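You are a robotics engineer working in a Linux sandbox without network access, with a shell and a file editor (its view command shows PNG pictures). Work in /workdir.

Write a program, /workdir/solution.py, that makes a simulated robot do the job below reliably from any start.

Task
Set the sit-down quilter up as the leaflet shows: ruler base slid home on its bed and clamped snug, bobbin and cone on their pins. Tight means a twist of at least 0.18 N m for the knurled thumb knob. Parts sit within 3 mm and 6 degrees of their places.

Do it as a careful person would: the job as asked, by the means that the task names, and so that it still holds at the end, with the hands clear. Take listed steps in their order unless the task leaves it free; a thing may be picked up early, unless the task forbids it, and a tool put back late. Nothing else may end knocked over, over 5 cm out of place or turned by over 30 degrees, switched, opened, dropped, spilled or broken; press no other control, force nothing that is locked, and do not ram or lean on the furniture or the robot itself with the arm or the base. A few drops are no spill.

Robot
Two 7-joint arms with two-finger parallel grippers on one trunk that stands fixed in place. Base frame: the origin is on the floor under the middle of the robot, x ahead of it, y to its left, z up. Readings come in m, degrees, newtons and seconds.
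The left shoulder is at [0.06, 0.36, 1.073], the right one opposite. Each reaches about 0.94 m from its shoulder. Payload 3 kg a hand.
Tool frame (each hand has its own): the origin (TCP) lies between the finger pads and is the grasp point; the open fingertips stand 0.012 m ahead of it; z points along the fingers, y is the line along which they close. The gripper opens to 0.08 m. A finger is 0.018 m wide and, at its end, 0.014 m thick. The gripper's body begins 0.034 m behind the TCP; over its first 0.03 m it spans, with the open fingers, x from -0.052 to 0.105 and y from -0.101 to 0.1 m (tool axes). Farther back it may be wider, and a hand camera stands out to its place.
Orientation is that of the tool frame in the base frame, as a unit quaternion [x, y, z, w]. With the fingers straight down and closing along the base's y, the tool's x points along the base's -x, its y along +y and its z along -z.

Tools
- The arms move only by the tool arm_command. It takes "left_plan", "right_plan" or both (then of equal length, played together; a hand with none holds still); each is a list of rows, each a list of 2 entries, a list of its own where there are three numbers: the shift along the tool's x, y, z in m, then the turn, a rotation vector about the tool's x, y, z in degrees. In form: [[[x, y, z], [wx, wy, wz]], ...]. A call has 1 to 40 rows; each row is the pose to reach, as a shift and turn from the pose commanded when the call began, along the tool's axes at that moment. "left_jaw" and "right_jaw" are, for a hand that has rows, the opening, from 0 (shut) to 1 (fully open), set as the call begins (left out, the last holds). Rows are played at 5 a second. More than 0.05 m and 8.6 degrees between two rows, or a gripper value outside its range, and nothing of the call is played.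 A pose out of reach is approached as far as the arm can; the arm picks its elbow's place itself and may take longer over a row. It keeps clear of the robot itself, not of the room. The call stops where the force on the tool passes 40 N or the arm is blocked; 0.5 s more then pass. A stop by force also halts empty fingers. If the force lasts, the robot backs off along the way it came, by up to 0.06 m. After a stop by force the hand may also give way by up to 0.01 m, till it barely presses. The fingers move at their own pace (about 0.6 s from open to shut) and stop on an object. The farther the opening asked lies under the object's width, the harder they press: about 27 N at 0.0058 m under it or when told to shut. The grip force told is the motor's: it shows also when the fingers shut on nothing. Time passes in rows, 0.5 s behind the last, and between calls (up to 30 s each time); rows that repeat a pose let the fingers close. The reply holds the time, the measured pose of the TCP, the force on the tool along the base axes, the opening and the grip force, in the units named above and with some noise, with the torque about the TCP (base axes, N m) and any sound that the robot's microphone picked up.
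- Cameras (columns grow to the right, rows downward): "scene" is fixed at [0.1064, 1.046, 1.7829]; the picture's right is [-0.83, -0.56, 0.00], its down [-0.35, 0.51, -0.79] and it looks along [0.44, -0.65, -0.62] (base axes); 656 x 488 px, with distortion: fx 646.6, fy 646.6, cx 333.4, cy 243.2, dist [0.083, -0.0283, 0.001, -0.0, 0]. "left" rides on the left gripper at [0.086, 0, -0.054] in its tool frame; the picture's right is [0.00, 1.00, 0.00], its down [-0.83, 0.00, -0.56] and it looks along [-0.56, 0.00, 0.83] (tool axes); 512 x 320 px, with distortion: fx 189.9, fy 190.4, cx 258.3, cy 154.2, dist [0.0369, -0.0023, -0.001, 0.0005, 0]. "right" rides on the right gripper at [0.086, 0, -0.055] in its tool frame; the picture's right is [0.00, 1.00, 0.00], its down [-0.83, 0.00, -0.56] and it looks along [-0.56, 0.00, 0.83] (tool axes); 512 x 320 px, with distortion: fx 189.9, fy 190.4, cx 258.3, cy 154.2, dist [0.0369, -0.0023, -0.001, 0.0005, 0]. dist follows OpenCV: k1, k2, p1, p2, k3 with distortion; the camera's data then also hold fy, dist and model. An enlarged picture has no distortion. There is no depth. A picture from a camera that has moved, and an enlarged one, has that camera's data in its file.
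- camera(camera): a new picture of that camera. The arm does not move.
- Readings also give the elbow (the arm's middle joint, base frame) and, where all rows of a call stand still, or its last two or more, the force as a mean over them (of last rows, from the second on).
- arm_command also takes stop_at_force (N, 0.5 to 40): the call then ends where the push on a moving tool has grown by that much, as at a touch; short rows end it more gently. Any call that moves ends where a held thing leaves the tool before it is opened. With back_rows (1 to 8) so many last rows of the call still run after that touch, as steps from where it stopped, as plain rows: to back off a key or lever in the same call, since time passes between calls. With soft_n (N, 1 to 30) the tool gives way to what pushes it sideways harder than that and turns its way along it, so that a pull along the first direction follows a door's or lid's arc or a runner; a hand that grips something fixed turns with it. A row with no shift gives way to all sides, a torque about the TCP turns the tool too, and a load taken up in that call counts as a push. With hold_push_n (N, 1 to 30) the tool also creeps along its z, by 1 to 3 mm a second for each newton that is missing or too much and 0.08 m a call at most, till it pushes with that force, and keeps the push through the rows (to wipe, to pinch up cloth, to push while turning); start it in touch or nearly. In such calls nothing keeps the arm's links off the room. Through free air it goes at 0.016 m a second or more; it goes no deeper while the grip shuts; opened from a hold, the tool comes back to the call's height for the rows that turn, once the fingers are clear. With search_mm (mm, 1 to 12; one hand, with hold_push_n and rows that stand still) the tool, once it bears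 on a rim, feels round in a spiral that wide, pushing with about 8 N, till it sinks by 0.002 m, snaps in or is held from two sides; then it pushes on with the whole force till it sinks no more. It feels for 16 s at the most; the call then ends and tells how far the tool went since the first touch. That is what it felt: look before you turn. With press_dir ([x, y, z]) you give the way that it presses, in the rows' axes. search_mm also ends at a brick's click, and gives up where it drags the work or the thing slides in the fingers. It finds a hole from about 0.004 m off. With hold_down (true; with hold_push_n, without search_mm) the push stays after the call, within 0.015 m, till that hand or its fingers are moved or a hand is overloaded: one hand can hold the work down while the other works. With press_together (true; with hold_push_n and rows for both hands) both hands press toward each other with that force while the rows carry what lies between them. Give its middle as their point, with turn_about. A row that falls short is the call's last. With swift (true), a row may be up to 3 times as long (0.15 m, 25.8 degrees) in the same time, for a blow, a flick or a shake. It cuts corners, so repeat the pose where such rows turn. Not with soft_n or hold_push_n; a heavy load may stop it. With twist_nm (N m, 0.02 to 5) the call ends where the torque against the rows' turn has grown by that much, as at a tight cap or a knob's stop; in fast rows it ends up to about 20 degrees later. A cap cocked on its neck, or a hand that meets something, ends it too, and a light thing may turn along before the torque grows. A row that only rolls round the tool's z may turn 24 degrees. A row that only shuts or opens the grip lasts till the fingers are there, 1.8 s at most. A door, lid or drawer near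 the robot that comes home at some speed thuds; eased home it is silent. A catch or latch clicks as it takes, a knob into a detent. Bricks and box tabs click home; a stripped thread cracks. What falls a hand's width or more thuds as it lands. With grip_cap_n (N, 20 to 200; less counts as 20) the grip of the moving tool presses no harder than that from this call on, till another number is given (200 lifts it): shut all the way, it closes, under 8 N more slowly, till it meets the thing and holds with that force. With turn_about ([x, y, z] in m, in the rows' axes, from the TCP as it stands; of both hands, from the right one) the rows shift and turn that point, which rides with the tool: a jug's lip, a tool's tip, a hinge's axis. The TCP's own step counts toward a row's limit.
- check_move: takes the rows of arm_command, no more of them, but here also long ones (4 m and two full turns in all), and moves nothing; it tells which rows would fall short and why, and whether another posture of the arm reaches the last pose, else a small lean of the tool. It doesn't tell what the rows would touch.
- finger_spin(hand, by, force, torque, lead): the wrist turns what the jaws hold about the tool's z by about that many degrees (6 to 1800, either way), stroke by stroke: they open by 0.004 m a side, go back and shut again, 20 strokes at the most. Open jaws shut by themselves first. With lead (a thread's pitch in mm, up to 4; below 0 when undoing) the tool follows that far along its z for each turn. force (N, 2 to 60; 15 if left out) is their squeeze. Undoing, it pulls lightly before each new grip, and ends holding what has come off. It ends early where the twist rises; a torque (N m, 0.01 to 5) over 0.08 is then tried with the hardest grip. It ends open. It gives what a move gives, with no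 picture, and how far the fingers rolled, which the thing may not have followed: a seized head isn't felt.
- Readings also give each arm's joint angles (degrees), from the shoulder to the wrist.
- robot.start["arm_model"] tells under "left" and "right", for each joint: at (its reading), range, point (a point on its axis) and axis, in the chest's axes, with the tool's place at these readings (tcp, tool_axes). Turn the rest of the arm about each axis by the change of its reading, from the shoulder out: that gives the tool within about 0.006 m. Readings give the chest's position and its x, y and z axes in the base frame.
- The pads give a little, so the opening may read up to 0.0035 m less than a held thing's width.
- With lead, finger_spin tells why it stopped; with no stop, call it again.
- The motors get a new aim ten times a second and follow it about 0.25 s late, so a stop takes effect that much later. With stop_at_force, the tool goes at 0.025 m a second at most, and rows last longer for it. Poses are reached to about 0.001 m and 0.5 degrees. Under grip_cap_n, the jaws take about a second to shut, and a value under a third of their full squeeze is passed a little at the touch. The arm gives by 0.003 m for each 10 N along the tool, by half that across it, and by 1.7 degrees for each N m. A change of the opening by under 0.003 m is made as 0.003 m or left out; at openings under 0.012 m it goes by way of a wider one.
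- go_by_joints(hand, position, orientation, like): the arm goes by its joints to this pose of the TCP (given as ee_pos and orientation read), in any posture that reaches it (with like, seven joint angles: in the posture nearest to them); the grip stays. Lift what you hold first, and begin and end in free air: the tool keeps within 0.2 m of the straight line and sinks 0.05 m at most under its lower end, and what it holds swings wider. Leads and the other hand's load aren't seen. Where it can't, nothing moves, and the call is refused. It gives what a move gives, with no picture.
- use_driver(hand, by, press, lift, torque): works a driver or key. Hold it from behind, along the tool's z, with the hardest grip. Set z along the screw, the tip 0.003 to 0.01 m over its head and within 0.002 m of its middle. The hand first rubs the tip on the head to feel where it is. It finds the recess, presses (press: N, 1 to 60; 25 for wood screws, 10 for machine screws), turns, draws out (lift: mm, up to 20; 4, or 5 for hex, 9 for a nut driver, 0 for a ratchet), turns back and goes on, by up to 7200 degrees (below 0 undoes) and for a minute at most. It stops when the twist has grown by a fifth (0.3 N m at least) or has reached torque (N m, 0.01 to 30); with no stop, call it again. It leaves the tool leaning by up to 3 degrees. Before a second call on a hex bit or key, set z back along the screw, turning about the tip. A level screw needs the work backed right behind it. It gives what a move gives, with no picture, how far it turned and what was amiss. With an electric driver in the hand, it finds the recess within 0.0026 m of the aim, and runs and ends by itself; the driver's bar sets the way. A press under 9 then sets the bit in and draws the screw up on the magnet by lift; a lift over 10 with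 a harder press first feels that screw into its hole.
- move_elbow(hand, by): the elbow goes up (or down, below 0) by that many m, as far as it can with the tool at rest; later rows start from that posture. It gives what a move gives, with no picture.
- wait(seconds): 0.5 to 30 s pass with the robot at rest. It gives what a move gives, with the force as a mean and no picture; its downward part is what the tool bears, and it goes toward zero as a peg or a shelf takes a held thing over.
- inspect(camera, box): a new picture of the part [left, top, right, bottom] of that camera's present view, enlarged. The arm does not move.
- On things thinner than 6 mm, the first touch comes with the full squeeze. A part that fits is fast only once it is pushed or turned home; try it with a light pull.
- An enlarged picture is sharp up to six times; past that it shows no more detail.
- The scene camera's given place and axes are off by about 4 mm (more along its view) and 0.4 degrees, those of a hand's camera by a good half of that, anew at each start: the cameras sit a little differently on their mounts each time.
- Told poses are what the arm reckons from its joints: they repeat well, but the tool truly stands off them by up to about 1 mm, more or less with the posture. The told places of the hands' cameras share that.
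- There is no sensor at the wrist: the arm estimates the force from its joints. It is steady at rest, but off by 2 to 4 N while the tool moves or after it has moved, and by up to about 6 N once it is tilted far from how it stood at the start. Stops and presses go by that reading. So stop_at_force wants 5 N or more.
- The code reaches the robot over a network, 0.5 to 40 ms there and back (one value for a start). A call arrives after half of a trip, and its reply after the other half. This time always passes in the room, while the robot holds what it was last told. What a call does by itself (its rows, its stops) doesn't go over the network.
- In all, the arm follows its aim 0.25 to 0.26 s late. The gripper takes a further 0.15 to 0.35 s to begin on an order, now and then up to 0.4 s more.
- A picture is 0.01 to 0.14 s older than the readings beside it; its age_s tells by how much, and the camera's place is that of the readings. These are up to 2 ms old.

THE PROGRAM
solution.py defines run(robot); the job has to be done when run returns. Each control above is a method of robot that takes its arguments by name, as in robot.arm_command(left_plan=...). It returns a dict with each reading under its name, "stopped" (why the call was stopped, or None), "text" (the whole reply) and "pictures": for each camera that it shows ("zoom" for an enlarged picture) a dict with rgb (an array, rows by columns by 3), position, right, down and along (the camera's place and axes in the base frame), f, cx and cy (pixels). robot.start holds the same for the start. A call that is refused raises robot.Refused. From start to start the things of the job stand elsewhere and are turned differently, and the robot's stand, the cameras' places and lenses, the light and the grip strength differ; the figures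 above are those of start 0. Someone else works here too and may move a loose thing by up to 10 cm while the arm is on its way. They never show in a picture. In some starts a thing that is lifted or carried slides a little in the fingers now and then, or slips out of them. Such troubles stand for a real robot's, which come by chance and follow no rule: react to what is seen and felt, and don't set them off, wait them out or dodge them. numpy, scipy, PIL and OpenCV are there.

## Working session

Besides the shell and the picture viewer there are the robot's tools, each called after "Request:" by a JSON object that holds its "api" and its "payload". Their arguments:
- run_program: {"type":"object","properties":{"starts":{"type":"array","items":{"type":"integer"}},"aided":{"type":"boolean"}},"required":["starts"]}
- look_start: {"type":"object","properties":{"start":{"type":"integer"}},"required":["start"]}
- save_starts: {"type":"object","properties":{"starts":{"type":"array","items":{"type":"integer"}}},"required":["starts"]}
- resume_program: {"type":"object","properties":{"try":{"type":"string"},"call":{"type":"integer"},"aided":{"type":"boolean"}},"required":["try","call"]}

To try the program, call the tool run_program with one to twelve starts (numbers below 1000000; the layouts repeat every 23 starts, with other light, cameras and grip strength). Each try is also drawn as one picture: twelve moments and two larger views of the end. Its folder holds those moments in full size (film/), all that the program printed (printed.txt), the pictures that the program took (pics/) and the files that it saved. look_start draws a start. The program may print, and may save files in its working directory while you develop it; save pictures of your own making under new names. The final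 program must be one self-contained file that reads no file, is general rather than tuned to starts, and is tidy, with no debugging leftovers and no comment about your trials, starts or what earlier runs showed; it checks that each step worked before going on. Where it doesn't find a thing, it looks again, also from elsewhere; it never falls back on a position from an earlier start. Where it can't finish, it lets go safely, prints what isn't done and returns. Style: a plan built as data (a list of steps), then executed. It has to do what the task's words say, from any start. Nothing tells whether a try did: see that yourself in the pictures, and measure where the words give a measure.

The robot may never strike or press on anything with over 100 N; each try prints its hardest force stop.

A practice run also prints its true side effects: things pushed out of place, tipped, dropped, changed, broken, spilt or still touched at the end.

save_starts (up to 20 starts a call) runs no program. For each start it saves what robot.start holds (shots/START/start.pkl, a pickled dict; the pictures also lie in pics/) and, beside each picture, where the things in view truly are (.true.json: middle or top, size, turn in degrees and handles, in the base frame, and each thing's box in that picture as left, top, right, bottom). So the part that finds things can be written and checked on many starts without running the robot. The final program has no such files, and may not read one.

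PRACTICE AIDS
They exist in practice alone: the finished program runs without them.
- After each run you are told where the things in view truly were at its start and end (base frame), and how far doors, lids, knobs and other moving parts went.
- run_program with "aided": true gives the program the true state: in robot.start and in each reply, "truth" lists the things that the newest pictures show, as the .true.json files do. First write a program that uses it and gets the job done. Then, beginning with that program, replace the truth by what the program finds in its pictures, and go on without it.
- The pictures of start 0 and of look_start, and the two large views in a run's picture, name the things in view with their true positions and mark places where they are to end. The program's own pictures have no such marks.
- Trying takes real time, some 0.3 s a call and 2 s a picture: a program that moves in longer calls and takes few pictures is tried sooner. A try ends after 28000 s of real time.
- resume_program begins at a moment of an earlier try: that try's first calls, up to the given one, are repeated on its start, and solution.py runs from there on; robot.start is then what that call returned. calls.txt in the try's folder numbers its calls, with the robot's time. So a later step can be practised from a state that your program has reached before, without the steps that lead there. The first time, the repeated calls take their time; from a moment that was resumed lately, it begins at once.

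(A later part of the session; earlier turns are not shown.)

```bash
cd /workdir/dev; mkdir -p bak9; cp [a-k]_*.py bak9/; cp final.txt ../solution.py; python3 -m py_compile ../solution.py && echo ok; sed -n 900,1500p final.txt
```

```text
ok
        return [self.picture(vec(*box) * (wide, high, wide, high))
                for box in ((0, 0, 0.998, 0.997), (0.06, 0.06, 0.56, 0.56), (0.45, 0.06, 0.95, 0.56))]

    def finger_blocks(self):
        y = self.gap / 2
        return [Block((-0.05, -0.102, -0.1), (0.021, 0.102, -0.033))] + [
            Block((-wide, s * (y + inner), back), (wide, s * (y + outer), front))
            for s in (-1, 1) for wide, inner, outer, back, front in
            ((0.0098, -0.001, 0.0155, -0.008, 0.0115), (0.0112, 0.005, 0.027, -0.035, -0.006))]

    def calibrate(self):
        """Finds how the camera sits on its mount, from the open fingers' pads."""
        views = [self.look(apply(self.pose, (0, s * 0.046, 0.001)), 0.018) for s in (-1, 1)]
        tool = views[0].tool
        _, seen = scan([PADS], views, [tool], grid(*[(-0.0078, 0.0078, 0.0006)] * 3), 0.0005)
        about_camera = Lines([[*apply(inv(NOMINAL_MOUNT), line[:2]), line[2] @ NOMINAL_MOUNT[:3, :3]]
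                              for line in PADS.lines], dark)
        for view in views:
            view.hiders = []
        seen, share = fit([about_camera], seen @ NOMINAL_MOUNT, views, level(0.002, 0.002, 0.1, 0.1), 0.0008)
        if share > 0.6:
            self.mount = NOMINAL_MOUNT @ inv(seen) @ tool @ NOMINAL_MOUNT
        return share > 0.6

    # Straight moves

    def send(self, poses, opening=None, **options):
        """Plays poses as rows; tells why the call was stopped, if it was."""
        options[f"{self.side}_plan"] = [
            [apply(inv(self.aim), pose[:3, 3]).tolist(), rotation_to(self.aim, pose).tolist()] for pose in poses]
        if opening is not None:
            options[f"{self.side}_jaw"] = float(np.clip(opening / WIDE_OPEN, 0, 1))
        stopped = self.call("arm_command", **options)["stopped"]
        distance, degrees = apart(self.pose, poses[-1])
        followed = not stopped and distance < 0.004 and degrees < 2 and not {"hold_push_n", "soft_n"} & set(options)
        self.aim = poses[-1] if followed else self.pose
        return stopped

    def slide(self, *goals, step=0.03, degrees=7.0, rest=2, opening=None, **options):
        """Goes straight through the goals; tells why it stopped short, if it did."""
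        poses = [pose for a, b in zip((self.aim,) + goals, goals) for pose in between(a, b, step, degrees)]
        poses += poses[-1:] * rest
        for first in range(0, len(poses), 40):
            stopped = self.send(poses[first:first + 40], opening if first == 0 else None, **options)
            if stopped:
                return stopped
        return None

    def go(self, *goals, **options):
        """Goes straight through free air to the last goal."""
        stopped = self.slide(*goals, **options)
        if stopped or apart(self.pose, goals[-1])[0] > 0.006:
            raise Trouble(f"the {self.side} hand did not get through ({stopped or 'out of reach'})")

    def settle(self, goal):
        """Takes out what is left between the tool and the goal."""
        for _ in range(3):
            miss = goal[:3, 3] - self.pose[:3, 3]
            if norm(miss) < 0.0006:
                break
            self.send([moved(self.aim, 0.6 * miss)] * 3)
        self.aim = goal

    def fingers(self, opening):
        self.send([self.aim] * 6, opening)

    # Planning

    def body(self, joints):
        """Balls of the arm and a few round the hand, as centres and radii."""
        tool = self.kin.tool(joints)
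        rough = np.array([(0, -0.06, -0.06, 0.06), (0, 0.06, -0.06, 0.06), (0.07, 0, -0.06, 0.04), (0, 0, -0.13, 0.06)])
        return np.concatenate([self.kin.balls(joints), placed(tool, rough)], 1), np.r_[ARM_BALLS[:, 4], rough[:, 3]]

    def arm_room(self, joints, with_other=True):
        """The clearance of the links from the room, of the hand from its shoulder, and between the arms."""
        centres, radii = self.body(joints)
        least = self.room.clearance(centres[:, 3:len(ARM_BALLS)], radii[3:len(ARM_BALLS)])
        own = norm(centres[:, 9:, None] - np.concatenate(
            [centres[:, :2], np.tile(self.kin.shoulder[:3, 3], (len(centres), 1, 1))], 1)[:, None], axis=-1)
        least = np.minimum(least, (own - radii[9:, None] - 0.09).min((1, 2)))
        if with_other:
            others, other_radii = self.other.body(self.other.joints)
            gaps = norm(centres[:, :, None] - others[0], axis=-1) - radii[:, None] - other_radii
            least = np.minimum(least, gaps.min((1, 2)) - 0.03)
        return least

    def rate(self, starts, path, with_other=False):
        """How well (1 is ample, 0 is not at all) the path can be followed from each starting posture."""
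        poses = [path[0]] + [pose for a, b in zip(path, path[1:]) for pose in between(a, b, 0.03, 8)]
        passed = self.kin.follow(starts, poses)
        flat = passed.reshape(-1, 7)
        good = np.minimum(self.kin.margin(flat) / 15, self.arm_room(flat, with_other) / 0.03)
        good = good.reshape(passed.shape[:2]).min(1)
        jump = np.abs(np.diff(passed, axis=1, prepend=passed[:, :1])).max((1, 2))
        missed = norm(self.kin.tool(passed[:, -1])[:, :3, 3] - path[-1][:3, 3], axis=1) > 0.002
        return np.where(missed, -1, np.minimum(np.minimum(good, 2 - jump / 15), 1))

    def posture_for(self, path, with_other=False):
        """The best starting posture for a path, as (rating, joints)."""
        starts = self.kin.solutions(path[0], 4.0)
        if len(starts):
            starts = starts[self.arm_room(starts, with_other) > 0]
        if not len(starts):
            return -1.0, None
        rating = self.rate(starts, path, with_other)
        best = np.argmax(rating - norm(starts - self.joints, axis=1) / 1200)
        return rating[best], starts[best]

    def best_pose(self, options):
        """Of some (pose, cost), the one that leaves most room to hand and arm, or None."""
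        rooms = self.room.hand_room([pose for pose, _ in options], WIDE_OPEN)
        costs = [cost + apart(self.pose, pose)[1] / 1500 for pose, cost in options]
        bounds = np.minimum(rooms / 0.04, 1) - costs - (rooms < 0.012)
        best = 0.2, None
        for index in np.argsort(-bounds)[:24]:
            if bounds[index] > best[0] + 0.05:
                value = min(bounds[index], self.posture_for([options[index][0]], True)[0] - costs[index])
                best = max(best, (value, options[index][0]), key=by_score)
        return best[1]

    def free(self, a, b, needed):
        """Whether the straight way in joint space keeps the needed clearance."""
        joints = np.linspace(a, b, int(np.abs(b - a).max() / 3) + 2)
        coarse_to_fine = joints[[len(joints) // 2]], joints[::5], joints
        return all(np.all(self.transit_room(some) >= needed(some)) for some in coarse_to_fine)

    def transit_room(self, joints):
        tool = self.kin.tool(joints)
        least = np.minimum(self.arm_room(joints), self.room.hand_room(tool, self.gap))
        if self.part:
            load = placed(tool @ self.seat, self.part.corners)
            least = np.minimum(least, self.room.clearance(load, 0))
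            x, _, z = load.mean(-2).T
            least = np.min([least, x - self.room.table_front + 0.04, TABLE + 0.5 - z], 0)
        return least

    def raised(self, joints, needed):
        """Postures (with how far they lead) that draw the tool back and up, clear of everything."""
        pose, found = self.kin.tool(joints)[0], [(0.0, joints)]
        backs = 0 * X, -0.07 * pose[:3, 2], -0.06 * X, -0.14 * X
        for back, up in itertools.product(backs, (0.02, 0.08, 0.15, 0.25, 0.35)):
            lifted = self.kin.follow(joints, between(pose, moved(pose, back + up * Z), 0.05, 8))[0, -1]
            if self.kin.margin(lifted)[0] > 3 and self.free(joints, lifted, needed):
                found.append((norm(back) + up, lifted))
        return found

    def route(self, goal):
        """Postures that lead clear of everything to the goal posture: directly, or up, across and down."""
        start = self.joints
        for growth, ample in ((0.0004, 0.03), (0.0001, 0.015)):
            needed = allowance([start, goal], self.transit_room(np.array([start, goal])), growth, ample)
            if self.free(start, goal, needed):
                return [start, goal]
            exits = [self.raised(end, needed) for end in (start, goal)]
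            pairs = sorted(itertools.product(*exits), key=lambda pair: pair[0][0] ** 2 + pair[1][0] ** 2)
            for (_, a), (_, b) in pairs[:150]:
                if self.free(a, b, needed):
                    return [start, a, b, goal]
            trees = [[[end, joints] for _, joints in found] for end, found in zip((start, goal), exits)]
            way = self.roundabout(trees, needed)
            if way:
                return way
        raise Trouble(f"the {self.side} arm finds no clear way")

    def roundabout(self, trees, needed):
        """A clear way between the roots of two trees of postures, grown at random toward each other, or None."""
        start, goal = (tree[0][0] for tree in trees)
        for turn_number in range(1000):
            spread = 25 + turn_number / 4
            target = np.clip(start + self.random.random() * (goal - start) + spread * self.random.normal(size=7),
                             self.kin.low + 8, self.kin.high - 8)
            grown, facing = trees[turn_number % 2], trees[1 - turn_number % 2]
            branch = min(grown, key=lambda way: norm(way[-1] - target))
            target = branch[-1] + (target - branch[-1]) * min(1, 45 / norm(target - branch[-1]))
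            if not self.free(branch[-1], target, needed):
                continue
            grown.append(branch + [target])
            meeting = min(facing, key=lambda way: norm(way[-1] - target))
            if self.free(target, meeting[-1], needed):
                way = (grown[-1] + meeting[::-1])[::1 if turn_number % 2 == 0 else -1]
                short = [way.pop(0)]
                while way:
                    last = next((i for i in range(len(way) - 1, 0, -1) if self.free(short[-1], way[i], needed)), 0)
                    short.append(way[last])
                    way = way[last + 1:]
                return short
        return None

    def hop(self, joints):
        pose = self.kin.tool(joints)[0]
        self.trail += [self.joints, joints]
        stopped = self.call("go_by_joints", hand=self.side, position=pose[:3, 3].tolist(),
                            orientation=Rotation.from_matrix(pose[:3, :3]).as_quat().tolist(),
                            like=joints.tolist())["stopped"]
        self.aim = pose if not stopped and apart(self.pose, pose)[0] < 0.004 else self.pose
        if stopped:
            raise Trouble(f"the {self.side} arm was stopped on its way ({stopped})")

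    def swing(self, goal):
        """Goes by the joints to a posture, in hops that are short enough to keep to the checked way."""
        way = self.route(goal)
        for a, b in zip(way, way[1:]):
            for joints in np.linspace(a, b, int(np.ceil(np.abs(b - a).max() / 40)) + 1)[1:]:
                self.hop(joints)

    def postures_along(self, way, then, before=None):
        """Postures that keep the tool on a way and can then follow a path, or None.

        They begin at the present posture or, to plan ahead, at any from which the path before can be followed.
        """
        def toll(good, weight):
            return weight * (1 - good) ** 2 + 1000 * (good < 0.12)

        ways, costs = self.joints[None, None], np.zeros(1)
        if before:
            starts = self.kin.solutions(before[0], 4.0)
            if not len(starts):
                return None
            ways = np.stack([starts, self.kin.follow(starts, along(before))[:, -1]], 1)
            costs = toll(self.rate(starts, before), 40)
        for pose in way:
            joints = self.kin.solutions(pose, 2.5)
            if not len(joints) or costs.min() > 1000:
                return None
            good = np.minimum(np.minimum(self.kin.margin(joints) / 15, self.arm_room(joints, not before) / 0.03), 1)
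            steps = norm(joints[:, None] - ways[:, -1], axis=-1)
            totals = costs + (steps / 30) ** 3 + 1000 * (steps > 75)
            ways = np.concatenate([ways[totals.argmin(1)], joints[:, None]], 1)
            costs = totals.min(1) + toll(good, 10)
        costs += toll(self.rate(ways[:, -1], then), 40)
        return ways[costs.argmin()] if costs.min() < 1000 else None

    def hop_along(self, postures):
        """Goes through the postures; a hop that would sag is split in two."""
        for joints in postures:
            middle = (self.joints + joints) / 2
            a, sagging, b = self.kin.tool([self.joints, middle, joints])
            straight = frame(sagging[:3, :3], (a[:3, 3] + b[:3, 3]) / 2)
            if straight[2, 3] - sagging[2, 3] > 0.005:
                self.hop(self.kin.follow(middle, [straight])[0, -1])
            if np.abs(joints - self.joints).max() > 1:
                self.hop(joints)

    def carry(self, path):
        """Brings what the hand holds to the start of a path, low over the table if the arm can."""
        for _, way in self.room.ways(self.aim, path[0], self.gap, apply(self.seat, self.part.corners), ()):
            postures = self.postures_along(way[1:], path)
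            if postures is not None:
                self.hop_along(postures)
                return self.go(path[0])
        return self.travel(path)

    def just_ahead(self, path, rating, least=0.0):
        """Whether a short, straight move leads to the path, in a posture that follows it well enough."""
        distance, degrees = apart(self.pose, path[0])
        if distance > 0.2 or degrees > 30:
            return False
        passed = self.kin.follow(self.joints, between(self.pose, path[0], 0.02, 6))[0]
        room = self.transit_room(np.vstack([self.joints, passed]))
        return (room.min() >= min(0.03, 0.85 * min(room[0], max(room[-1], least)) - 0.002)
                and self.rate(self.joints, [self.pose] + path, True)[0] >= rating)

    def travel(self, path, opening=None, posture=None):
        """Brings the tool to the start of a path, in the given posture or in one that can follow all of it."""
        if opening is not None and opening < self.gap - 0.005:
            self.fingers(opening)
        if posture is None:
            rating, posture = self.posture_for(path, True)
            if rating <= 0:
                raise Trouble(f"the {self.side} arm cannot reach")
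            if self.just_ahead(path, min(0.7, rating - 0.1)):
                posture = None
        if posture is not None:
            self.swing(posture)
        self.go(path[0], opening=opening)


# ---------------------------------------------------------------- finding things

def likely_spots(part, views, spots, hiders, count):
    """Where, on a grid (rows, columns, 3) of spots, the pictures show a patch of the part's tint and size."""
< truncated lines 284-328 >
...  offsets = grid((-spread, spread, step), (-spread, spread, step), (0, 0, 1))
    details = part.features[1:] if stance is UPRIGHT else []
    z = height + part.centre(stance[0])[2]
    x, y, _ = view.eye + (spot - view.eye) * (z - view.eye[2]) / (spot[2] - view.eye[2])
    rests = [shift(x, y, height) @ rest for rest in stance]
    score, pose = scan(part.looks + details, [view], rests, offsets, 0.75 * step, hiders)
    if score < 0.2:
        return 0.0, None
    outline, freedom = part.features[0], level(0.01, 0.0002, 6 if len(stance) > 1 else 0)
    pose, share = fit([outline] + details, pose, [view], freedom, 1.2 * step, hiders)
    pose = right_way_up(part, pose, [view], hiders)
    tints = likeness(part, pose, view, 0.6 * step, hiders)
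    if details:
        tints = min(evidence([feature], pose, [view], 0.6 * step, hiders) for feature in part.features)
    in_sight = len(visible_edges(outline, pose, view, 2, hiders)[0]) / max(len(outline.edges(pose, view, 2)[0]), 1)
    return share * tints * min(in_sight / 0.6, 1), pose


def lean_of(part, pose):
    """The turn (a rotation vector in degrees) that would lay a part level on its nearest side."""
    up = pose[2, :3]
    side = up * (np.abs(up) == np.abs(up).max())
    if part.turned and abs(up[2]) < 0.7:
        side = up * (1, 1, 0)
    axis = np.cross(pose[:3, :3] @ unit(side), Z)
    return np.degrees(np.arcsin(norm(axis))) * axis / max(norm(axis), 1e-9)


def levelled(part, pose):
    centre = shift(*part.centre(pose))
    return centre @ turn(lean_of(part, pose), 1) @ inv(centre) @ pose


def match_freely(part, views, guess, hiders):
    """The part's best pose near a guess, however it may lean, as (certainty, pose). It takes views from two sides."""
    def refined(pose, freedom):
        for reach in (0.25 * part.radius, 0.002):
            pose, share = fit(part.features, pose, views, freedom, reach, hiders, shift(*part.centre(pose)))
        sunk = underside(part, pose) < TABLE - 0.006
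        return 0.0 if sunk else share * min(likeness(part, pose, view, 0.0015, hiders) for view in views), pose

    tint, step, spot = part.cue.tint, 0.15 * part.radius, part.centre(guess)
    span = -0.03, 0.03, 0.002
    cube = vec(*spot[:2], TABLE) + grid(span, span, (0.002, 0.05, 0.002)).reshape(31, -1, 3)
    strength = 0
    for view in views:
        layer = cv2.GaussianBlur(view.layer(tint, 1.5), (0, 0), 0.4 * part.radius * view.f / view.depth(spot))
        strength += ndimage.map_coordinates(layer, view.project(cube).T[::-1], order=1, mode="nearest").T
    middle = shift(*cube.reshape(-1, 3)[np.argmax(strength)])
    rests = [middle @ turn(Z, yaw) @ turn(Y, tilt) @ turn(Z, roll) @ shift(*-part.middle)
             for tilt in range(0, 91 if part.twins else 181, 18)
             for yaw in np.linspace(0, 360, int(20 * np.sin(np.radians(tilt))) + 1, endpoint=False)
             for roll in ([0] if part.turned else range(0, 180, 18))]
    offsets = grid(*[(-3 * step, 3 * step, step)] * 3)
    scans = [scan(part.looks, views, [rest], offsets, step, hiders) for rest in rests]
    scans.sort(key=by_score, reverse=True)
    starts = [guess] + [start for _, start in scans if underside(part, start) > TABLE - 0.01][:8]
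    certainty, pose = max((refined(start, level(0.006, 0.006, 10, 15)) for start in starts), key=by_score)
    flat = refined(levelled(part, pose), level(0.003, 0.003, 4))
    certainty, pose = flat if flat[0] > certainty - 0.05 else (certainty, pose)
    return certainty, right_way_up(part, pose, views, hiders)


def right_way_up(part, pose, views, hiders):
    """Of a pose and its twins, the one that the part's marks bear out."""
    if part.turned and part.twins and pose[2, 2] < 0:
        return pose @ part.twins[0]
    poses = [pose] + [pose @ twin for twin in part.twins]
    return max(poses, key=lambda option: evidence(part.marks, option, views, 0.002, hiders))


# ---------------------------------------------------------------- the bench: what lies where

DOWN = aimed((0, 0, 0), -Z, -X)
# Where a camera stands and what it looks at to search the table (the machine's frame).
VANTAGES = [((-0.27, 0.02, 0.36), (-0.13, 0.02, 0)), ((-0.27, -0.42, 0.36), (-0.1, -0.42, 0)),
            ((0.04, 0.16, 0.34), (0.07, -0.04, 0)), ((0.04, -0.54, 0.34), (0.07, -0.36, 0)),
            ((-0.2, 0.26, 0.38), (-0.05, 0.26, 0)), ((-0.27, -0.16, 0.2), (-0.05, -0.14, 0)),
            ((0.11, -0.2, 0.47), (0.11, -0.18, 0))]

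# Ways round the machine's ends, before its bed and past its pins.
DETOURS = [[(0.08, -0.52, 0), (-0.15, -0.52, 0)], [(0.04, 0.19, 0), (-0.18, 0.17, 0)], [(-0.19, -0.1, 0)],
           [(-0.105, -0.25, 0), (-0.105, -0.41, 0)], [(-0.19, -0.22, 0), (-0.19, -0.41, 0)]]


class Bench:
    """The two hands, the machine and the loose things as they were last seen."""

    def __init__(self, robot):
        self.room, readings = Room(), dict(robot.start)
        self.hands = self.left, self.right = [Hand(robot, side, self.room, readings) for side in ("left", "right")]
        self.left.other, self.right.other = self.right, self.left
        self.machine, self.table_front = None, None
        self.poses, self.views, self.ratings, self.doubted, self.barred = {}, [], {}, set(), []

    def note(self, part, pose):
        self.poses[part] = pose
        self.room.things[part.name] = [block.at(pose) for block in part.blocks]

    def forget(self, part):
        self.room.things.pop(part.name, None)
        self.ratings.clear()

    def locate(self, part):
        if part.name not in self.room.things:
            self.find(part)

    def hiders(self, *skip):
        return self.room.blocks(("table", "stand", "risers", "parts board", "guess") + skip)

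    def on_machine(self, pose):
        return inv(self.machine) @ pose

    def nearest_hands(self, point):
        return sorted(self.hands, key=lambda hand: norm(hand.kin.shoulder[:3, 3] - point))

    def stand_by(self, hand):
        rest = moved(DOWN, (0.45, 0.52 * hand.kin.outward, 1.14))
        if apart(hand.pose, rest)[0] > 0.05:
            hand.travel([rest], WIDE_OPEN)

    def face(self, hand, point, eyes):
        """Brings a hand's camera to the first of the places from where it can well look at the point."""
        options = []
        for rank, eye in enumerate(eyes):
            for roll in (0, 35, -35, 70, -70, 110, -110, 180):
                tool = aimed(eye, point - eye, np.cross(X + Z, point - eye)) @ turn(Z, roll) @ inv(NOMINAL_MOUNT)
                options.append((tool, 0.05 * rank + abs(roll) / 900))
        tool = hand.best_pose(options)
        if tool is not None:
            hand.travel([tool], WIDE_OPEN)
        return tool is not None

    def find_machine(self):
        """Looks down on the table from both sides and finds the machine and the table's edge."""
        for x, middle in ((0.62, 0.03), (0.68, 0.2), (0.68, -0.15)):
            for hand in self.nearest_hands(vec(0, middle * 10, 1)):
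                hand.travel([moved(DOWN, (x, middle + 0.25 * hand.kin.outward, 1.14))], WIDE_OPEN)
                if hand.mount is NOMINAL_MOUNT:
                    hand.calibrate()
            self.views = self.left.panorama() + self.right.panorama()
            rests = [on_plane(x + 0.18, middle + 0.12, TABLE, yaw) for yaw in range(-12, 13, 3)]
            _, pose = scan([FOOT, NEEDLE_PLATE], self.views[::3], rests,
                           grid((-0.15, 0.15, 0.008), (-0.28, 0.25, 0.008), (0, 0, 1)), 0.006)
            pose, share = fit([FOOT, NEEDLE_PLATE, *CONE_PIN], pose, self.views, level(0.02, 0, 4), 0.008)
            if share > 0.45:
                self.place_machine(pose)
                edge, _ = fit([TABLE_EDGE], pose, self.views, vec(0.02, 0, 0, 0, 0, 0), 0.012)
                self.table_front = TABLE_FRONT + self.on_machine(edge)[0, 3]
                self.room.table_front = edge[0, 3] + TABLE_FRONT
                return self.find_leaflet()
        raise Trouble("the machine is not in sight")

    def place_machine(self, pose):
        self.machine = pose
        self.room.things["machine"] = [block.at(pose) for block in MACHINE_BLOCKS]
        self.room.things["pins"] = [block.at(pose) for block in PINS]
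        self.room.things["table"] = [block.at(pose) for block in (TABLE_TOP, TABLE_FRAME)]
        self.room.things["regulator"] = [block.at(pose) for block in REGULATOR]
        self.room.detours = [list(apply(pose, points)) for points in DETOURS]

    def find_leaflet(self):
        views, hiders = self.views[:1], self.hiders("leaflet")
        rests = [self.machine @ on_plane(0.15, 0.15, 0, yaw) for yaw in range(-26, 27, 2)]
        offsets = grid((-0.09, 0.06, 0.006), (-0.1, 0.12, 0.006), (0, 0, 1))
        _, pose = scan(LEAFLET_MARKS, views, rests, offsets, 0.005, hiders)
        pose, share = fit(LEAFLET_MARKS, pose, views, level(0.01, 0, 3), 0.008, hiders)
        self.room.things["leaflet"] = [LEAFLET.at(pose) if share > 0.45 else LEAFLET_ROOM.at(self.machine)]

    def could_rest(self, part, pose):
        """Whether a part would lie on something at a pose, and not within it."""
        middle, bottom = part.centre(pose), underside(part, pose)
        if any(block.distance(middle) < 0 for block in self.hiders(part.name)):
            return False
        if part in (BASE, BOARD):
            corners = apply(pose, part.corners)
            return all(block.distance(corners).min() > -0.004 for block in self.room.things["machine"])
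        return max(self.room.supports(middle, NAMES, -0.002), default=TABLE) < bottom + 0.005

    def resting(self, part, pose):
        """The pose, raised or lowered on to the top that the part nearly lies on."""
        bottom, tops = underside(part, pose), self.room.supports(part.centre(pose), NAMES, part.radius)
        gap = min((top - bottom for top in tops), key=abs, default=1)
        return moved(pose, gap * Z) if -0.003 < gap < 0.005 else pose

    def match(self, part, views, spot):
        """The part's best pose near the spot, as (certainty, pose). Only a part seen before may have toppled."""
        heights = [TABLE] if part in (BASE, BOARD) else self.room.supports(spot, NAMES, 0.015)
        hiders, best = self.hiders(part.name), (0.0, None)
        stances = part.stances if part in self.poses else part.stances[:1]
        for view, stance, height in itertools.product(sharpest(views, spot, hiders), stances, heights):
            certainty, pose = match(part, stance, view, spot, height, hiders)
            if certainty > best[0] and self.could_rest(part, pose):
                best = certainty, pose
        return best

    def examine(self, part, guess):
        """Looks closely from two sides at a part that may lean on something; gives (certainty, pose), or None."""
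        point, hiders, views = part.centre(guess), self.hiders(part.name), []
        eyes = [point - 0.19 * (self.machine @ turn(Z, yaw) @ turn(Y, rise))[:3, 0]
                for rise in (58, 38, 22) for yaw in (-45, 45, 0, -90, 90)]
        eyes = [eye for eye in eyes if not any(block.hides(eye, point) for block in hiders)]
        self.room.things["guess"] = [block.at(guess) for block in part.blocks]
        for hand in self.nearest_hands(point):
            while eyes and len(views) < 2:
                self.stand_by(hand.other)
                if not self.face(hand, point, eyes):
                    break
                views.append(hand.look(point, 1.5 * part.radius + 0.02))
                eyes = [eye for eye in eyes if norm(eye - views[-1].eye) > 0.1]
        del self.room.things["guess"]
        if len(views) < 2:
            return None
        certainty, pose = match_freely(part, views, guess, hiders)
        return certainty, self.resting(part, pose)

    def search(self, part, views, hand=None):
        """Notes the part where the views show it; a hand's camera, if given, enlarges each likely spot.

        A part that may lean is examined from two sides. A doubtful base is kept in mind for the next look.
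        """
        xs, ys = np.meshgrid(np.arange(-0.26, 0.17, 0.004), np.arange(-0.6, 0.44, 0.004))
        spots = apply(self.machine, np.stack([xs, ys, 0 * xs + 0.006 + part.centre(part.stances[0][0])[2]], -1))
        likely = likely_spots(part, views, spots, self.hiders(part.name), 5)
        if part is BASE:
            likely = list(spots[[225, 190, 155, 255, 120, 85], 12:-20:32].reshape(-1, 3))
        if part is KNOB and BOARD in self.poses and KNOB not in self.poses:
            likely = [apply(self.poses[BOARD] @ KNOB_PLACE, 0.028 * Z)] + likely
        may_lean, best = hand and part in self.poses and part not in (BASE, BOARD), (0.0, None)
        for spot in ([part.centre(self.poses[part])] if part in self.poses else []) + likely:
            seen = self.match(part, [hand.look(spot, 3 * part.radius)] if hand and part is not BASE else views, spot)
            best = max(best, seen, key=by_score)
            if best[0] > (0.82 if may_lean else part.sure):
                break
        if may_lean and 0.25 < best[0] <= 0.82:
            best = self.examine(part, best[1]) or best
        if best[0] > part.sure:
            self.note(part, best[1])
        elif part is BASE and part in self.poses and best[0] > 0.3:
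            self.poses[part] = best[1]
        return best[0] > part.sure

    def find(self, part):
        """Looks for a part from one vantage after another, those near its last place first."""
        self.forget(part)
        last = [part.centre(self.poses[part])] if part in self.poses else []
        vantages = [apply(self.machine, pair) for pair in VANTAGES]
        for eye, point in sorted(vantages, key=lambda pair: sum(norm(pair[1] - spot) for spot in last)):
            eyes = [eye + offset for offset in (0 * X, 0.05 * Z, -0.05 * X, 0.1 * Z - 0.08 * X)]
            for hand in self.nearest_hands(eye):
                self.stand_by(hand.other)
                if self.face(hand, point, eyes):
                    views = [hand.look(point, 1)] + [hand.look(spot, 0.14) for spot in [point] + last]
                    if self.search(part, views, hand):
                        return
                    break
        raise Trouble(f"the {part.name} is not to be seen")

    def take_stock(self):
        """Finds the machine and every loose thing."""
        self.find_machine()
        if not self.search(BOARD, self.views):
            self.find(BOARD)
        self.room.things["risers"] = [block.at(self.poses[BOARD]) for block in RISERS]
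        for part in [part for part in (JAW, BASE, CONE, WASHER, KNOB, BOBBIN) if not self.search(part, self.views)]:
            self.find(part)


# ---------------------------------------------------------------- taking and setting down

class Grip:
    """Where the tool stands in a part's frame, how wide the part is there and how little the grip is liked."""

    def __init__(self, pose, width, cost=0.0):
        self.pose, self.width, self.cost = pose, width, cost
```

Request:
{"api": "run_program", "payload": {"starts": [110,111,112,113,114,115,116,117,118,119]}}

```text
start 110: the program ran to its end; ended at 1491 s after 816 calls; force stops 1, the hardest at 40 N; side effects: none; picture: runs/067_start110/film.png
truly, at the start (base frame, m): slotted ruler base middle [0.695, 0.207, 0.783], turned 92.0 degrees; clamp jaw middle [0.743, -0.016, 0.761], turned -116.0 degrees; thrust washer middle [0.714, -0.076, 0.758], turned -116.0 degrees; brass bobbin middle [0.677, -0.277, 0.745], turned -179.0 degrees; quilting thread cone middle [0.633, -0.548, 0.79], turned 67.0 degrees; knurled thumb knob middle [0.69, -0.123, 0.772], turned -116.0 degrees
truly, at the end (base frame, m): slotted ruler base middle [0.792, -0.15, 0.842], turned -90.0 degrees; clamp jaw middle [0.734, -0.179, 0.836], turned -90.0 degrees; thrust washer middle [0.727, -0.18, 0.811], turned 90.0 degrees; brass bobbin middle [0.625, -0.36, 0.779], turned -162.0 degrees; quilting thread cone middle [0.629, -0.445, 0.812], turned 67.0 degrees; knurled thumb knob middle [0.7, -0.18, 0.812], turned -90.0 degrees
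Step 1: find the machine and its parts.
Step 2: clear the way.
Step 3: put the ruler base on the bed.
Step 4: slide the ruler base home.
Step 5: put the clamp jaw on its rods.
Step 6: put the washer on the stud.
Step 7: put the knob on the stud.
Step 8: tighten the knob.
Step 9: set the clamp jaw straight.
Step 10: see that the ruler base is still home.
Step 11: put the bobbin on its pin.
Step 12: put the cone on its pin.
Step 13: take the hands clear.
The quilter is set up.

start 111: the program ran to its end; ended at 1169 s after 641 calls; force stops 0; side effects: none; picture: runs/067_start111/film.png
truly, at the start (base frame, m): slotted ruler base middle [0.81, 0.427, 0.783], turned 107.0 degrees; clamp jaw middle [0.671, 0.212, 0.761], turned -85.0 degrees; thrust washer middle [0.678, 0.146, 0.758], turned -85.0 degrees; brass bobbin middle [0.65, -0.3, 0.745], turned 107.0 degrees; quilting thread cone middle [0.843, -0.32, 0.79], turned -107.0 degrees; knurled thumb knob middle [0.683, 0.094, 0.772], turned -85.0 degrees; small ribbed board middle [0.677, 0.158, 0.75], turned -85.0 degrees
truly, at the end (base frame, m): slotted ruler base middle [0.842, 0.099, 0.842], turned -90.0 degrees; clamp jaw middle [0.784, 0.069, 0.836], turned -90.0 degrees; thrust washer middle [0.777, 0.068, 0.811], turned -90.0 degrees; brass bobbin middle [0.675, -0.11, 0.779], turned 106.0 degrees; quilting thread cone middle [0.679, -0.194, 0.812], turned -106.0 degrees; knurled thumb knob middle [0.75, 0.068, 0.812], turned -90.0 degrees; black plug middle [0.658, -0.508, 0.747], turned 90.0 degrees; black plug middle [0.658, -0.592, 0.747], turned 90.0 degrees
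Step 1: find the machine and its parts.
Step 2: clear the way.
Step 3: put the ruler base on the bed.
Step 4: slide the ruler base home.
Step 5: put the clamp jaw on its rods.
Step 6: put the washer on the stud.
  Setback: the left arm was stopped on its way (stopped (left hand): the held thing left the tool; the commanded pose is now the measured one).
Step 7: put the knob on the stud.
Step 8: tighten the knob.
Step 9: set the clamp jaw straight.
Step 10: see that the ruler base is still home.
Step 11: put the bobbin on its pin.
Step 12: put the cone on its pin.
Step 13: take the hands clear.
The quilter is set up.

start 112: the program ran to its end; ended at 1190 s after 621 calls; force stops 0; side effects: none; picture: runs/067_start112/film.png
truly, at the start (base frame, m): slotted ruler base middle [0.818, 0.339, 0.783], turned 96.0 degrees; clamp jaw middle [0.69, 0.139, 0.761], turned -84.0 degrees; thrust washer middle [0.698, 0.072, 0.758], turned -84.0 degrees; brass bobbin middle [0.714, -0.057, 0.745], turned -159.0 degrees; quilting thread cone middle [0.772, -0.38, 0.79], turned -165.0 degrees; knurled thumb knob middle [0.703, 0.021, 0.772], turned -84.0 degrees
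truly, at the end (base frame, m): slotted ruler base middle [0.892, 0.05, 0.842], turned -90.0 degrees; clamp jaw middle [0.834, 0.021, 0.836], turned -90.0 degrees; thrust washer middle [0.826, 0.02, 0.811], turned 90.0 degrees; brass bobbin middle [0.725, -0.16, 0.779], turned -174.0 degrees; quilting thread cone middle [0.729, -0.244, 0.812], turned -163.0 degrees; knurled thumb knob middle [0.799, 0.021, 0.812], turned -90.0 degrees
Step 1: find the machine and its parts.
Step 2: clear the way.
Step 3: put the ruler base on the bed.
Step 4: slide the ruler base home.
Step 5: put the clamp jaw on its rods.
Step 6: put the washer on the stud.
Step 7: put the knob on the stud.
Step 8: tighten the knob.
Step 9: set the clamp jaw straight.
Step 10: see that the ruler base is still home.
Step 11: put the bobbin on its pin.
Step 12: put the cone on its pin.
Step 13: take the hands clear.
The quilter is set up.

start 113: the program ran to its end; ended at 1301 s after 707 calls; force stops 0; side effects: none; picture: runs/067_start113/film.png
truly, at the start (base frame, m): slotted ruler base middle [0.754, 0.211, 0.783], turned 119.0 degrees; clamp jaw middle [0.694, -0.024, 0.761], turned -96.0 degrees; thrust washer middle [0.688, -0.09, 0.758], turned -96.0 degrees; brass bobbin middle [0.602, -0.042, 0.745], turned 114.0 degrees; quilting thread cone middle [0.702, -0.237, 0.79], turned 41.0 degrees; knurled thumb knob middle [0.682, -0.142, 0.772], turned -96.0 degrees
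truly, at the end (base frame, m): slotted ruler base middle [0.842, -0.101, 0.842], turned -90.0 degrees; clamp jaw middle [0.784, -0.13, 0.836], turned -90.0 degrees; thrust washer middle [0.776, -0.132, 0.811], turned 90.0 degrees; brass bobbin middle [0.676, -0.31, 0.779], turned 113.0 degrees; quilting thread cone middle [0.681, -0.395, 0.812], turned 36.0 degrees; knurled thumb knob middle [0.75, -0.131, 0.812], turned -90.0 degrees
Step 1: find the machine and its parts.
Step 2: clear the way.
  Setback: the right hand did not get through (stopped in row 5 (right hand): the held thing left the tool; the commanded pose is now the measured one).
Step 3: put the ruler base on the bed.
Step 4: slide the ruler base home.
Step 5: put the clamp jaw on its rods.
Step 6: put the washer on the stud.
Step 7: put the knob on the stud.
Step 8: tighten the knob.
Step 9: set the clamp jaw straight.
Step 10: see that the ruler base is still home.
Step 11: put the bobbin on its pin.
Step 12: put the cone on its pin.
Step 13: take the hands clear.
The quilter is set up.

start 114: the program ran to its end; ended at 1192 s after 627 calls; force stops 0; side effects: none; picture: runs/067_start114/film.png
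truly, at the start (base frame, m): slotted ruler base middle [0.777, 0.287, 0.783], turned 91.0 degrees; clamp jaw middle [0.691, 0.053, 0.761], turned -106.0 degrees; thrust washer middle [0.672, -0.011, 0.758], turned -106.0 degrees; brass bobbin middle [0.603, -0.146, 0.745], turned -62.0 degrees; quilting thread cone middle [0.731, -0.386, 0.79], turned 150.0 degrees; knurled thumb knob middle [0.658, -0.062, 0.772], turned -106.0 degrees; small ribbed board middle [0.676, 0.0, 0.75], turned -106.0 degrees
truly, at the end (base frame, m): slotted ruler base middle [0.842, 0.0, 0.842], turned -90.0 degrees; clamp jaw middle [0.784, -0.029, 0.836], turned -90.0 degrees; thrust washer middle [0.776, -0.03, 0.811], turned -90.0 degrees; brass bobbin middle [0.675, -0.21, 0.779], turned -61.0 degrees; quilting thread cone middle [0.68, -0.295, 0.812], turned 152.0 degrees; knurled thumb knob middle [0.75, -0.03, 0.812], turned -90.0 degrees
Step 1: find the machine and its parts.
Step 2: clear the way.
Step 3: put the ruler base on the bed.
Step 4: slide the ruler base home.
Step 5: put the clamp jaw on its rods.
Step 6: put the washer on the stud.
Step 7: put the knob on the stud.
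Step 8: tighten the knob.
Step 9: set the clamp jaw straight.
Step 10: see that the ruler base is still home.
Step 11: put the bobbin on its pin.
Step 12: put the cone on its pin.
Step 13: take the hands clear.
The quilter is set up.

start 115: the program ran to its end; ended at 1182 s after 612 calls; force stops 0; side effects: none; picture: runs/067_start115/film.png
truly, at the start (base frame, m): slotted ruler base middle [0.759, 0.491, 0.783], turned 82.0 degrees; clamp jaw middle [0.649, 0.255, 0.761], turned -62.0 degrees; thrust washer middle [0.68, 0.195, 0.758], turned -62.0 degrees; brass bobbin middle [0.618, 0.018, 0.745], turned -83.0 degrees; quilting thread cone middle [0.682, -0.239, 0.79], turned 164.0 degrees; knurled thumb knob middle [0.704, 0.149, 0.772], turned -62.0 degrees
truly, at the end (base frame, m): slotted ruler base middle [0.842, 0.149, 0.842], turned -90.0 degrees; clamp jaw middle [0.784, 0.12, 0.836], turned -90.0 degrees; thrust washer middle [0.776, 0.119, 0.811], turned -90.0 degrees; brass bobbin middle [0.675, -0.06, 0.779], turned -84.0 degrees; quilting thread cone middle [0.679, -0.145, 0.812], turned 163.0 degrees; knurled thumb knob middle [0.749, 0.119, 0.812], turned -90.0 degrees; black plug middle [0.658, -0.542, 0.747], turned 90.0 degrees; black plug middle [0.658, -0.458, 0.747], turned 90.0 degrees
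Step 1: find the machine and its parts.
Step 2: clear the way.
Step 3: put the ruler base on the bed.
Step 4: slide the ruler base home.
Step 5: put the clamp jaw on its rods.
Step 6: put the washer on the stud.
Step 7: put the knob on the stud.
Step 8: tighten the knob.
Step 9: set the clamp jaw straight.
Step 10: see that the ruler base is still home.
Step 11: put the bobbin on its pin.
Step 12: put the cone on its pin.
Step 13: take the hands clear.
The quilter is set up.

start 116: the program ran to its end; ended at 1098 s after 579 calls; force stops 0; side effects: none; picture: runs/067_start116/film.png
truly, at the start (base frame, m): slotted ruler base middle [0.756, 0.345, 0.783], turned 94.0 degrees; clamp jaw middle [0.662, 0.142, 0.761], turned -112.0 degrees; thrust washer middle [0.636, 0.08, 0.758], turned -112.0 degrees; brass bobbin middle [0.552, -0.088, 0.745], turned 14.0 degrees; quilting thread cone middle [0.646, -0.347, 0.79], turned 140.0 degrees; knurled thumb knob middle [0.616, 0.032, 0.772], turned -112.0 degrees
truly, at the end (base frame, m): slotted ruler base middle [0.792, 0.049, 0.842], turned -90.0 degrees; clamp jaw middle [0.734, 0.02, 0.836], turned -90.0 degrees; thrust washer middle [0.727, 0.019, 0.811], turned -90.0 degrees; brass bobbin middle [0.624, -0.16, 0.779], turned 14.0 degrees; quilting thread cone middle [0.63, -0.245, 0.812], turned 140.0 degrees; knurled thumb knob middle [0.7, 0.019, 0.812], turned -90.0 degrees; black plug middle [0.608, -0.558, 0.747], turned 90.0 degrees; black plug middle [0.608, -0.642, 0.747], turned 90.0 degrees
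Step 1: find the machine and its parts.
Step 2: clear the way.
Step 3: put the ruler base on the bed.
Step 4: slide the ruler base home.
Step 5: put the clamp jaw on its rods.
Step 6: put the washer on the stud.
Step 7: put the knob on the stud.
Step 8: tighten the knob.
Step 9: set the clamp jaw straight.
Step 10: see that the ruler base is still home.
Step 11: put the bobbin on its pin.
Step 12: put the cone on its pin.
Step 13: take the hands clear.
The quilter is set up.

start 117: the program ran to its end; ended at 1024 s after 704 calls; force stops 0; side effects: none; picture: runs/067_start117/film.png
truly, at the start (base frame, m): slotted ruler base middle [0.698, 0.376, 0.783], turned 108.0 degrees; clamp jaw middle [0.616, 0.066, 0.761], turned -92.0 degrees; thrust washer middle [0.613, -0.001, 0.758], turned -92.0 degrees; brass bobbin middle [0.722, 0.202, 0.745], turned 143.0 degrees; quilting thread cone middle [0.809, -0.448, 0.79], turned 24.0 degrees; knurled thumb knob middle [0.611, -0.052, 0.772], turned -92.0 degrees; small ribbed board middle [0.614, 0.011, 0.75], turned -92.0 degrees
truly, at the end (base frame, m): slotted ruler base middle [0.793, 0.049, 0.842], turned -90.0 degrees; clamp jaw middle [0.733, 0.02, 0.836], turned -90.0 degrees; thrust washer middle [0.66, -0.012, 0.747], turned -17.0 degrees; brass bobbin middle [0.722, 0.202, 0.745], turned 143.0 degrees; quilting thread cone middle [0.809, -0.448, 0.79], turned 24.0 degrees; knurled thumb knob middle [0.622, -0.381, 0.754], turned -90.0 degrees; black plug middle [0.608, -0.558, 0.747], turned 90.0 degrees; black plug middle [0.608, -0.642, 0.747], turned 90.0 degrees
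Step 1: find the machine and its parts.
Step 2: clear the way.
Step 3: put the ruler base on the bed.
Step 4: slide the ruler base home.
Step 5: put the clamp jaw on its rods.
  Setback: the clamp jaw could not be gripped.
Step 6: put the washer on the stud.
  Setback: the left hand did not get through (stopped in row 3 (left hand): the held thing left the tool; the commanded pose is now the measured one).
  Setback: no hand can bring the washer to its place.
  Setback: no hand can bring the washer to its place.
  Setback: no hand can bring the washer to its place.
  Setback: no hand can bring the washer to its place.
  Setback: no hand can bring the washer to its place.
Stopped: no hand can bring the washer to its place. Not done: put the washer on the stud; put the knob on the stud; tighten the knob; set the clamp jaw straight; see that the ruler base is still home; put the bobbin on its pin; put the cone on its pin; take the hands clear.

start 118: the program ran to its end; ended at 394 s after 481 calls; force stops 0; side effects: rb cone on the floor; picture: runs/067_start118/film.png
truly, at the start (base frame, m): slotted ruler base middle [0.764, 0.395, 0.783], turned 86.0 degrees; clamp jaw middle [0.606, 0.16, 0.761], turned -72.0 degrees; thrust washer middle [0.626, 0.096, 0.758], turned -72.0 degrees; brass bobbin middle [0.854, 0.052, 0.745], turned 144.0 degrees; quilting thread cone middle [0.616, -0.08, 0.79], turned -76.0 degrees; knurled thumb knob middle [0.642, 0.046, 0.772], turned -72.0 degrees
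truly, at the end (base frame, m): slotted ruler base middle [0.764, 0.395, 0.783], turned 86.0 degrees; clamp jaw middle [0.606, 0.16, 0.761], turned -72.0 degrees; thrust washer middle [0.626, 0.096, 0.758], turned -72.0 degrees; brass bobbin middle [0.854, 0.052, 0.745], turned 144.0 degrees; quilting thread cone middle [0.17, 0.322, 0.02], turned 94.0 degrees; knurled thumb knob middle [0.642, 0.046, 0.772], turned -72.0 degrees; black plug middle [0.608, -0.558, 0.747], turned 90.0 degrees; black plug middle [0.608, -0.642, 0.747], turned 90.0 degrees
Step 1: find the machine and its parts.
Step 2: clear the way.
  Setback: the right hand did not get through (stopped in row 5 (right hand): the held thing left the tool; the commanded pose is now the measured one).
  Setback: the right arm was stopped on its way (stopped (right hand): the held thing left the tool; the commanded pose is now the measured one).
  Setback: the cone is not to be seen.
  Setback: the cone is not to be seen.
  Setback: the cone is not to be seen.
  Setback: the cone is not to be seen.
Stopped: the cone is not to be seen. Not done: clear the way; put the ruler base on the bed; slide the ruler base home; put the clamp jaw on its rods; put the washer on the stud; put the knob on the stud; tighten the knob; set the clamp jaw straight; see that the ruler base is still home; put the bobbin on its pin; put the cone on its pin; take the hands clear.

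start 119: the program ran to its end; ended at 1288 s after 671 calls; force stops 0; side effects: none; picture: runs/067_start119/film.png
truly, at the start (base frame, m): slotted ruler base middle [0.697, 0.375, 0.783], turned 75.0 degrees; clamp jaw middle [0.685, 0.118, 0.761], turned -96.0 degrees; thrust washer middle [0.678, 0.051, 0.758], turned -96.0 degrees; brass bobbin middle [0.734, 0.205, 0.745], turned -132.0 degrees; quilting thread cone middle [0.584, -0.389, 0.79], turned 124.0 degrees; knurled thumb knob middle [0.673, -0.001, 0.772], turned -96.0 degrees; small ribbed board middle [0.68, 0.063, 0.75], turned -96.0 degrees
truly, at the end (base frame, m): slotted ruler base middle [0.792, 0.049, 0.842], turned -91.0 degrees; clamp jaw middle [0.734, 0.02, 0.836], turned -91.0 degrees; thrust washer middle [0.726, 0.019, 0.811], turned 89.0 degrees; brass bobbin middle [0.625, -0.16, 0.779], turned -116.0 degrees; quilting thread cone middle [0.63, -0.245, 0.812], turned 124.0 degrees; knurled thumb knob middle [0.699, 0.02, 0.812], turned -91.0 degrees; black plug middle [0.608, -0.558, 0.747], turned 90.0 degrees; black plug middle [0.608, -0.642, 0.747], turned 90.0 degrees
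Step 1: find the machine and its parts.
Step 2: clear the way.
Step 3: put the ruler base on the bed.
Step 4: slide the ruler base home.
Step 5: put the clamp jaw on its rods.
Step 6: put the washer on the stud.
Step 7: put the knob on the stud.
Step 8: tighten the knob.
Step 9: set the clamp jaw straight.
Step 10: see that the ruler base is still home.
Step 11: put the bobbin on its pin.
Step 12: put the cone on its pin.
Step 13: take the hands clear.
The quilter is set up.
```

```bash
cd /workdir/runs; ls 067_start117 | head; ls 067_start117/pics | wc -l; ls 067_start117/pics | tail -30; head -c 600 067_start117/calls.txt; echo; wc -l 067_start118/calls.txt
```

```text
calls.txt
film
film.png
pics
printed.txt
solution.py
414
713_zoom.json
713_zoom.png
714_zoom.json
714_zoom.png
715_zoom.json
715_zoom.png
716_zoom.json
716_zoom.png
723_zoom.json
723_zoom.png
724_zoom.json
724_zoom.png
725_zoom.json
725_zoom.png
726_zoom.json
726_zoom.png
727_zoom.json
727_zoom.png
728_zoom.json
728_zoom.png
729_zoom.json
729_zoom.png
730_zoom.json
730_zoom.png
731_zoom.json
731_zoom.png
741_zoom.json
741_zoom.png
746_zoom.json
746_zoom.png
1 2.0 s arm_command
2 2.0 s inspect
3 2.0 s inspect
4 3.9 s arm_command
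5 3.9 s inspect
6 4.0 s inspect
7 4.4 s inspect
8 4.4 s inspect
9 4.4 s inspect
10 4.5 s inspect
11 4.5 s inspect
12 4.5 s inspect
13 36.1 s go_by_joints
14 37.2 s arm_command
15 39.5 s arm_command
16 41.3 s go_by_joints
17 42.9 s go_by_joints
18 44.4 s go_by_joints
19 45.9 s go_by_joints
20 46.7 s go_by_joints
21 47.8 s arm_command
22 47.8 s inspect
23 49.3 s arm_command
24 49.3 s inspect
25 51.6 s arm_command
26 53.9 s arm_command
27 55.4 s arm_command
28 55.4 s inspect
29 56.6 s go_by_joints
30 57.5 s go_by_joints
31 58
481 067_start118/calls.txt
```

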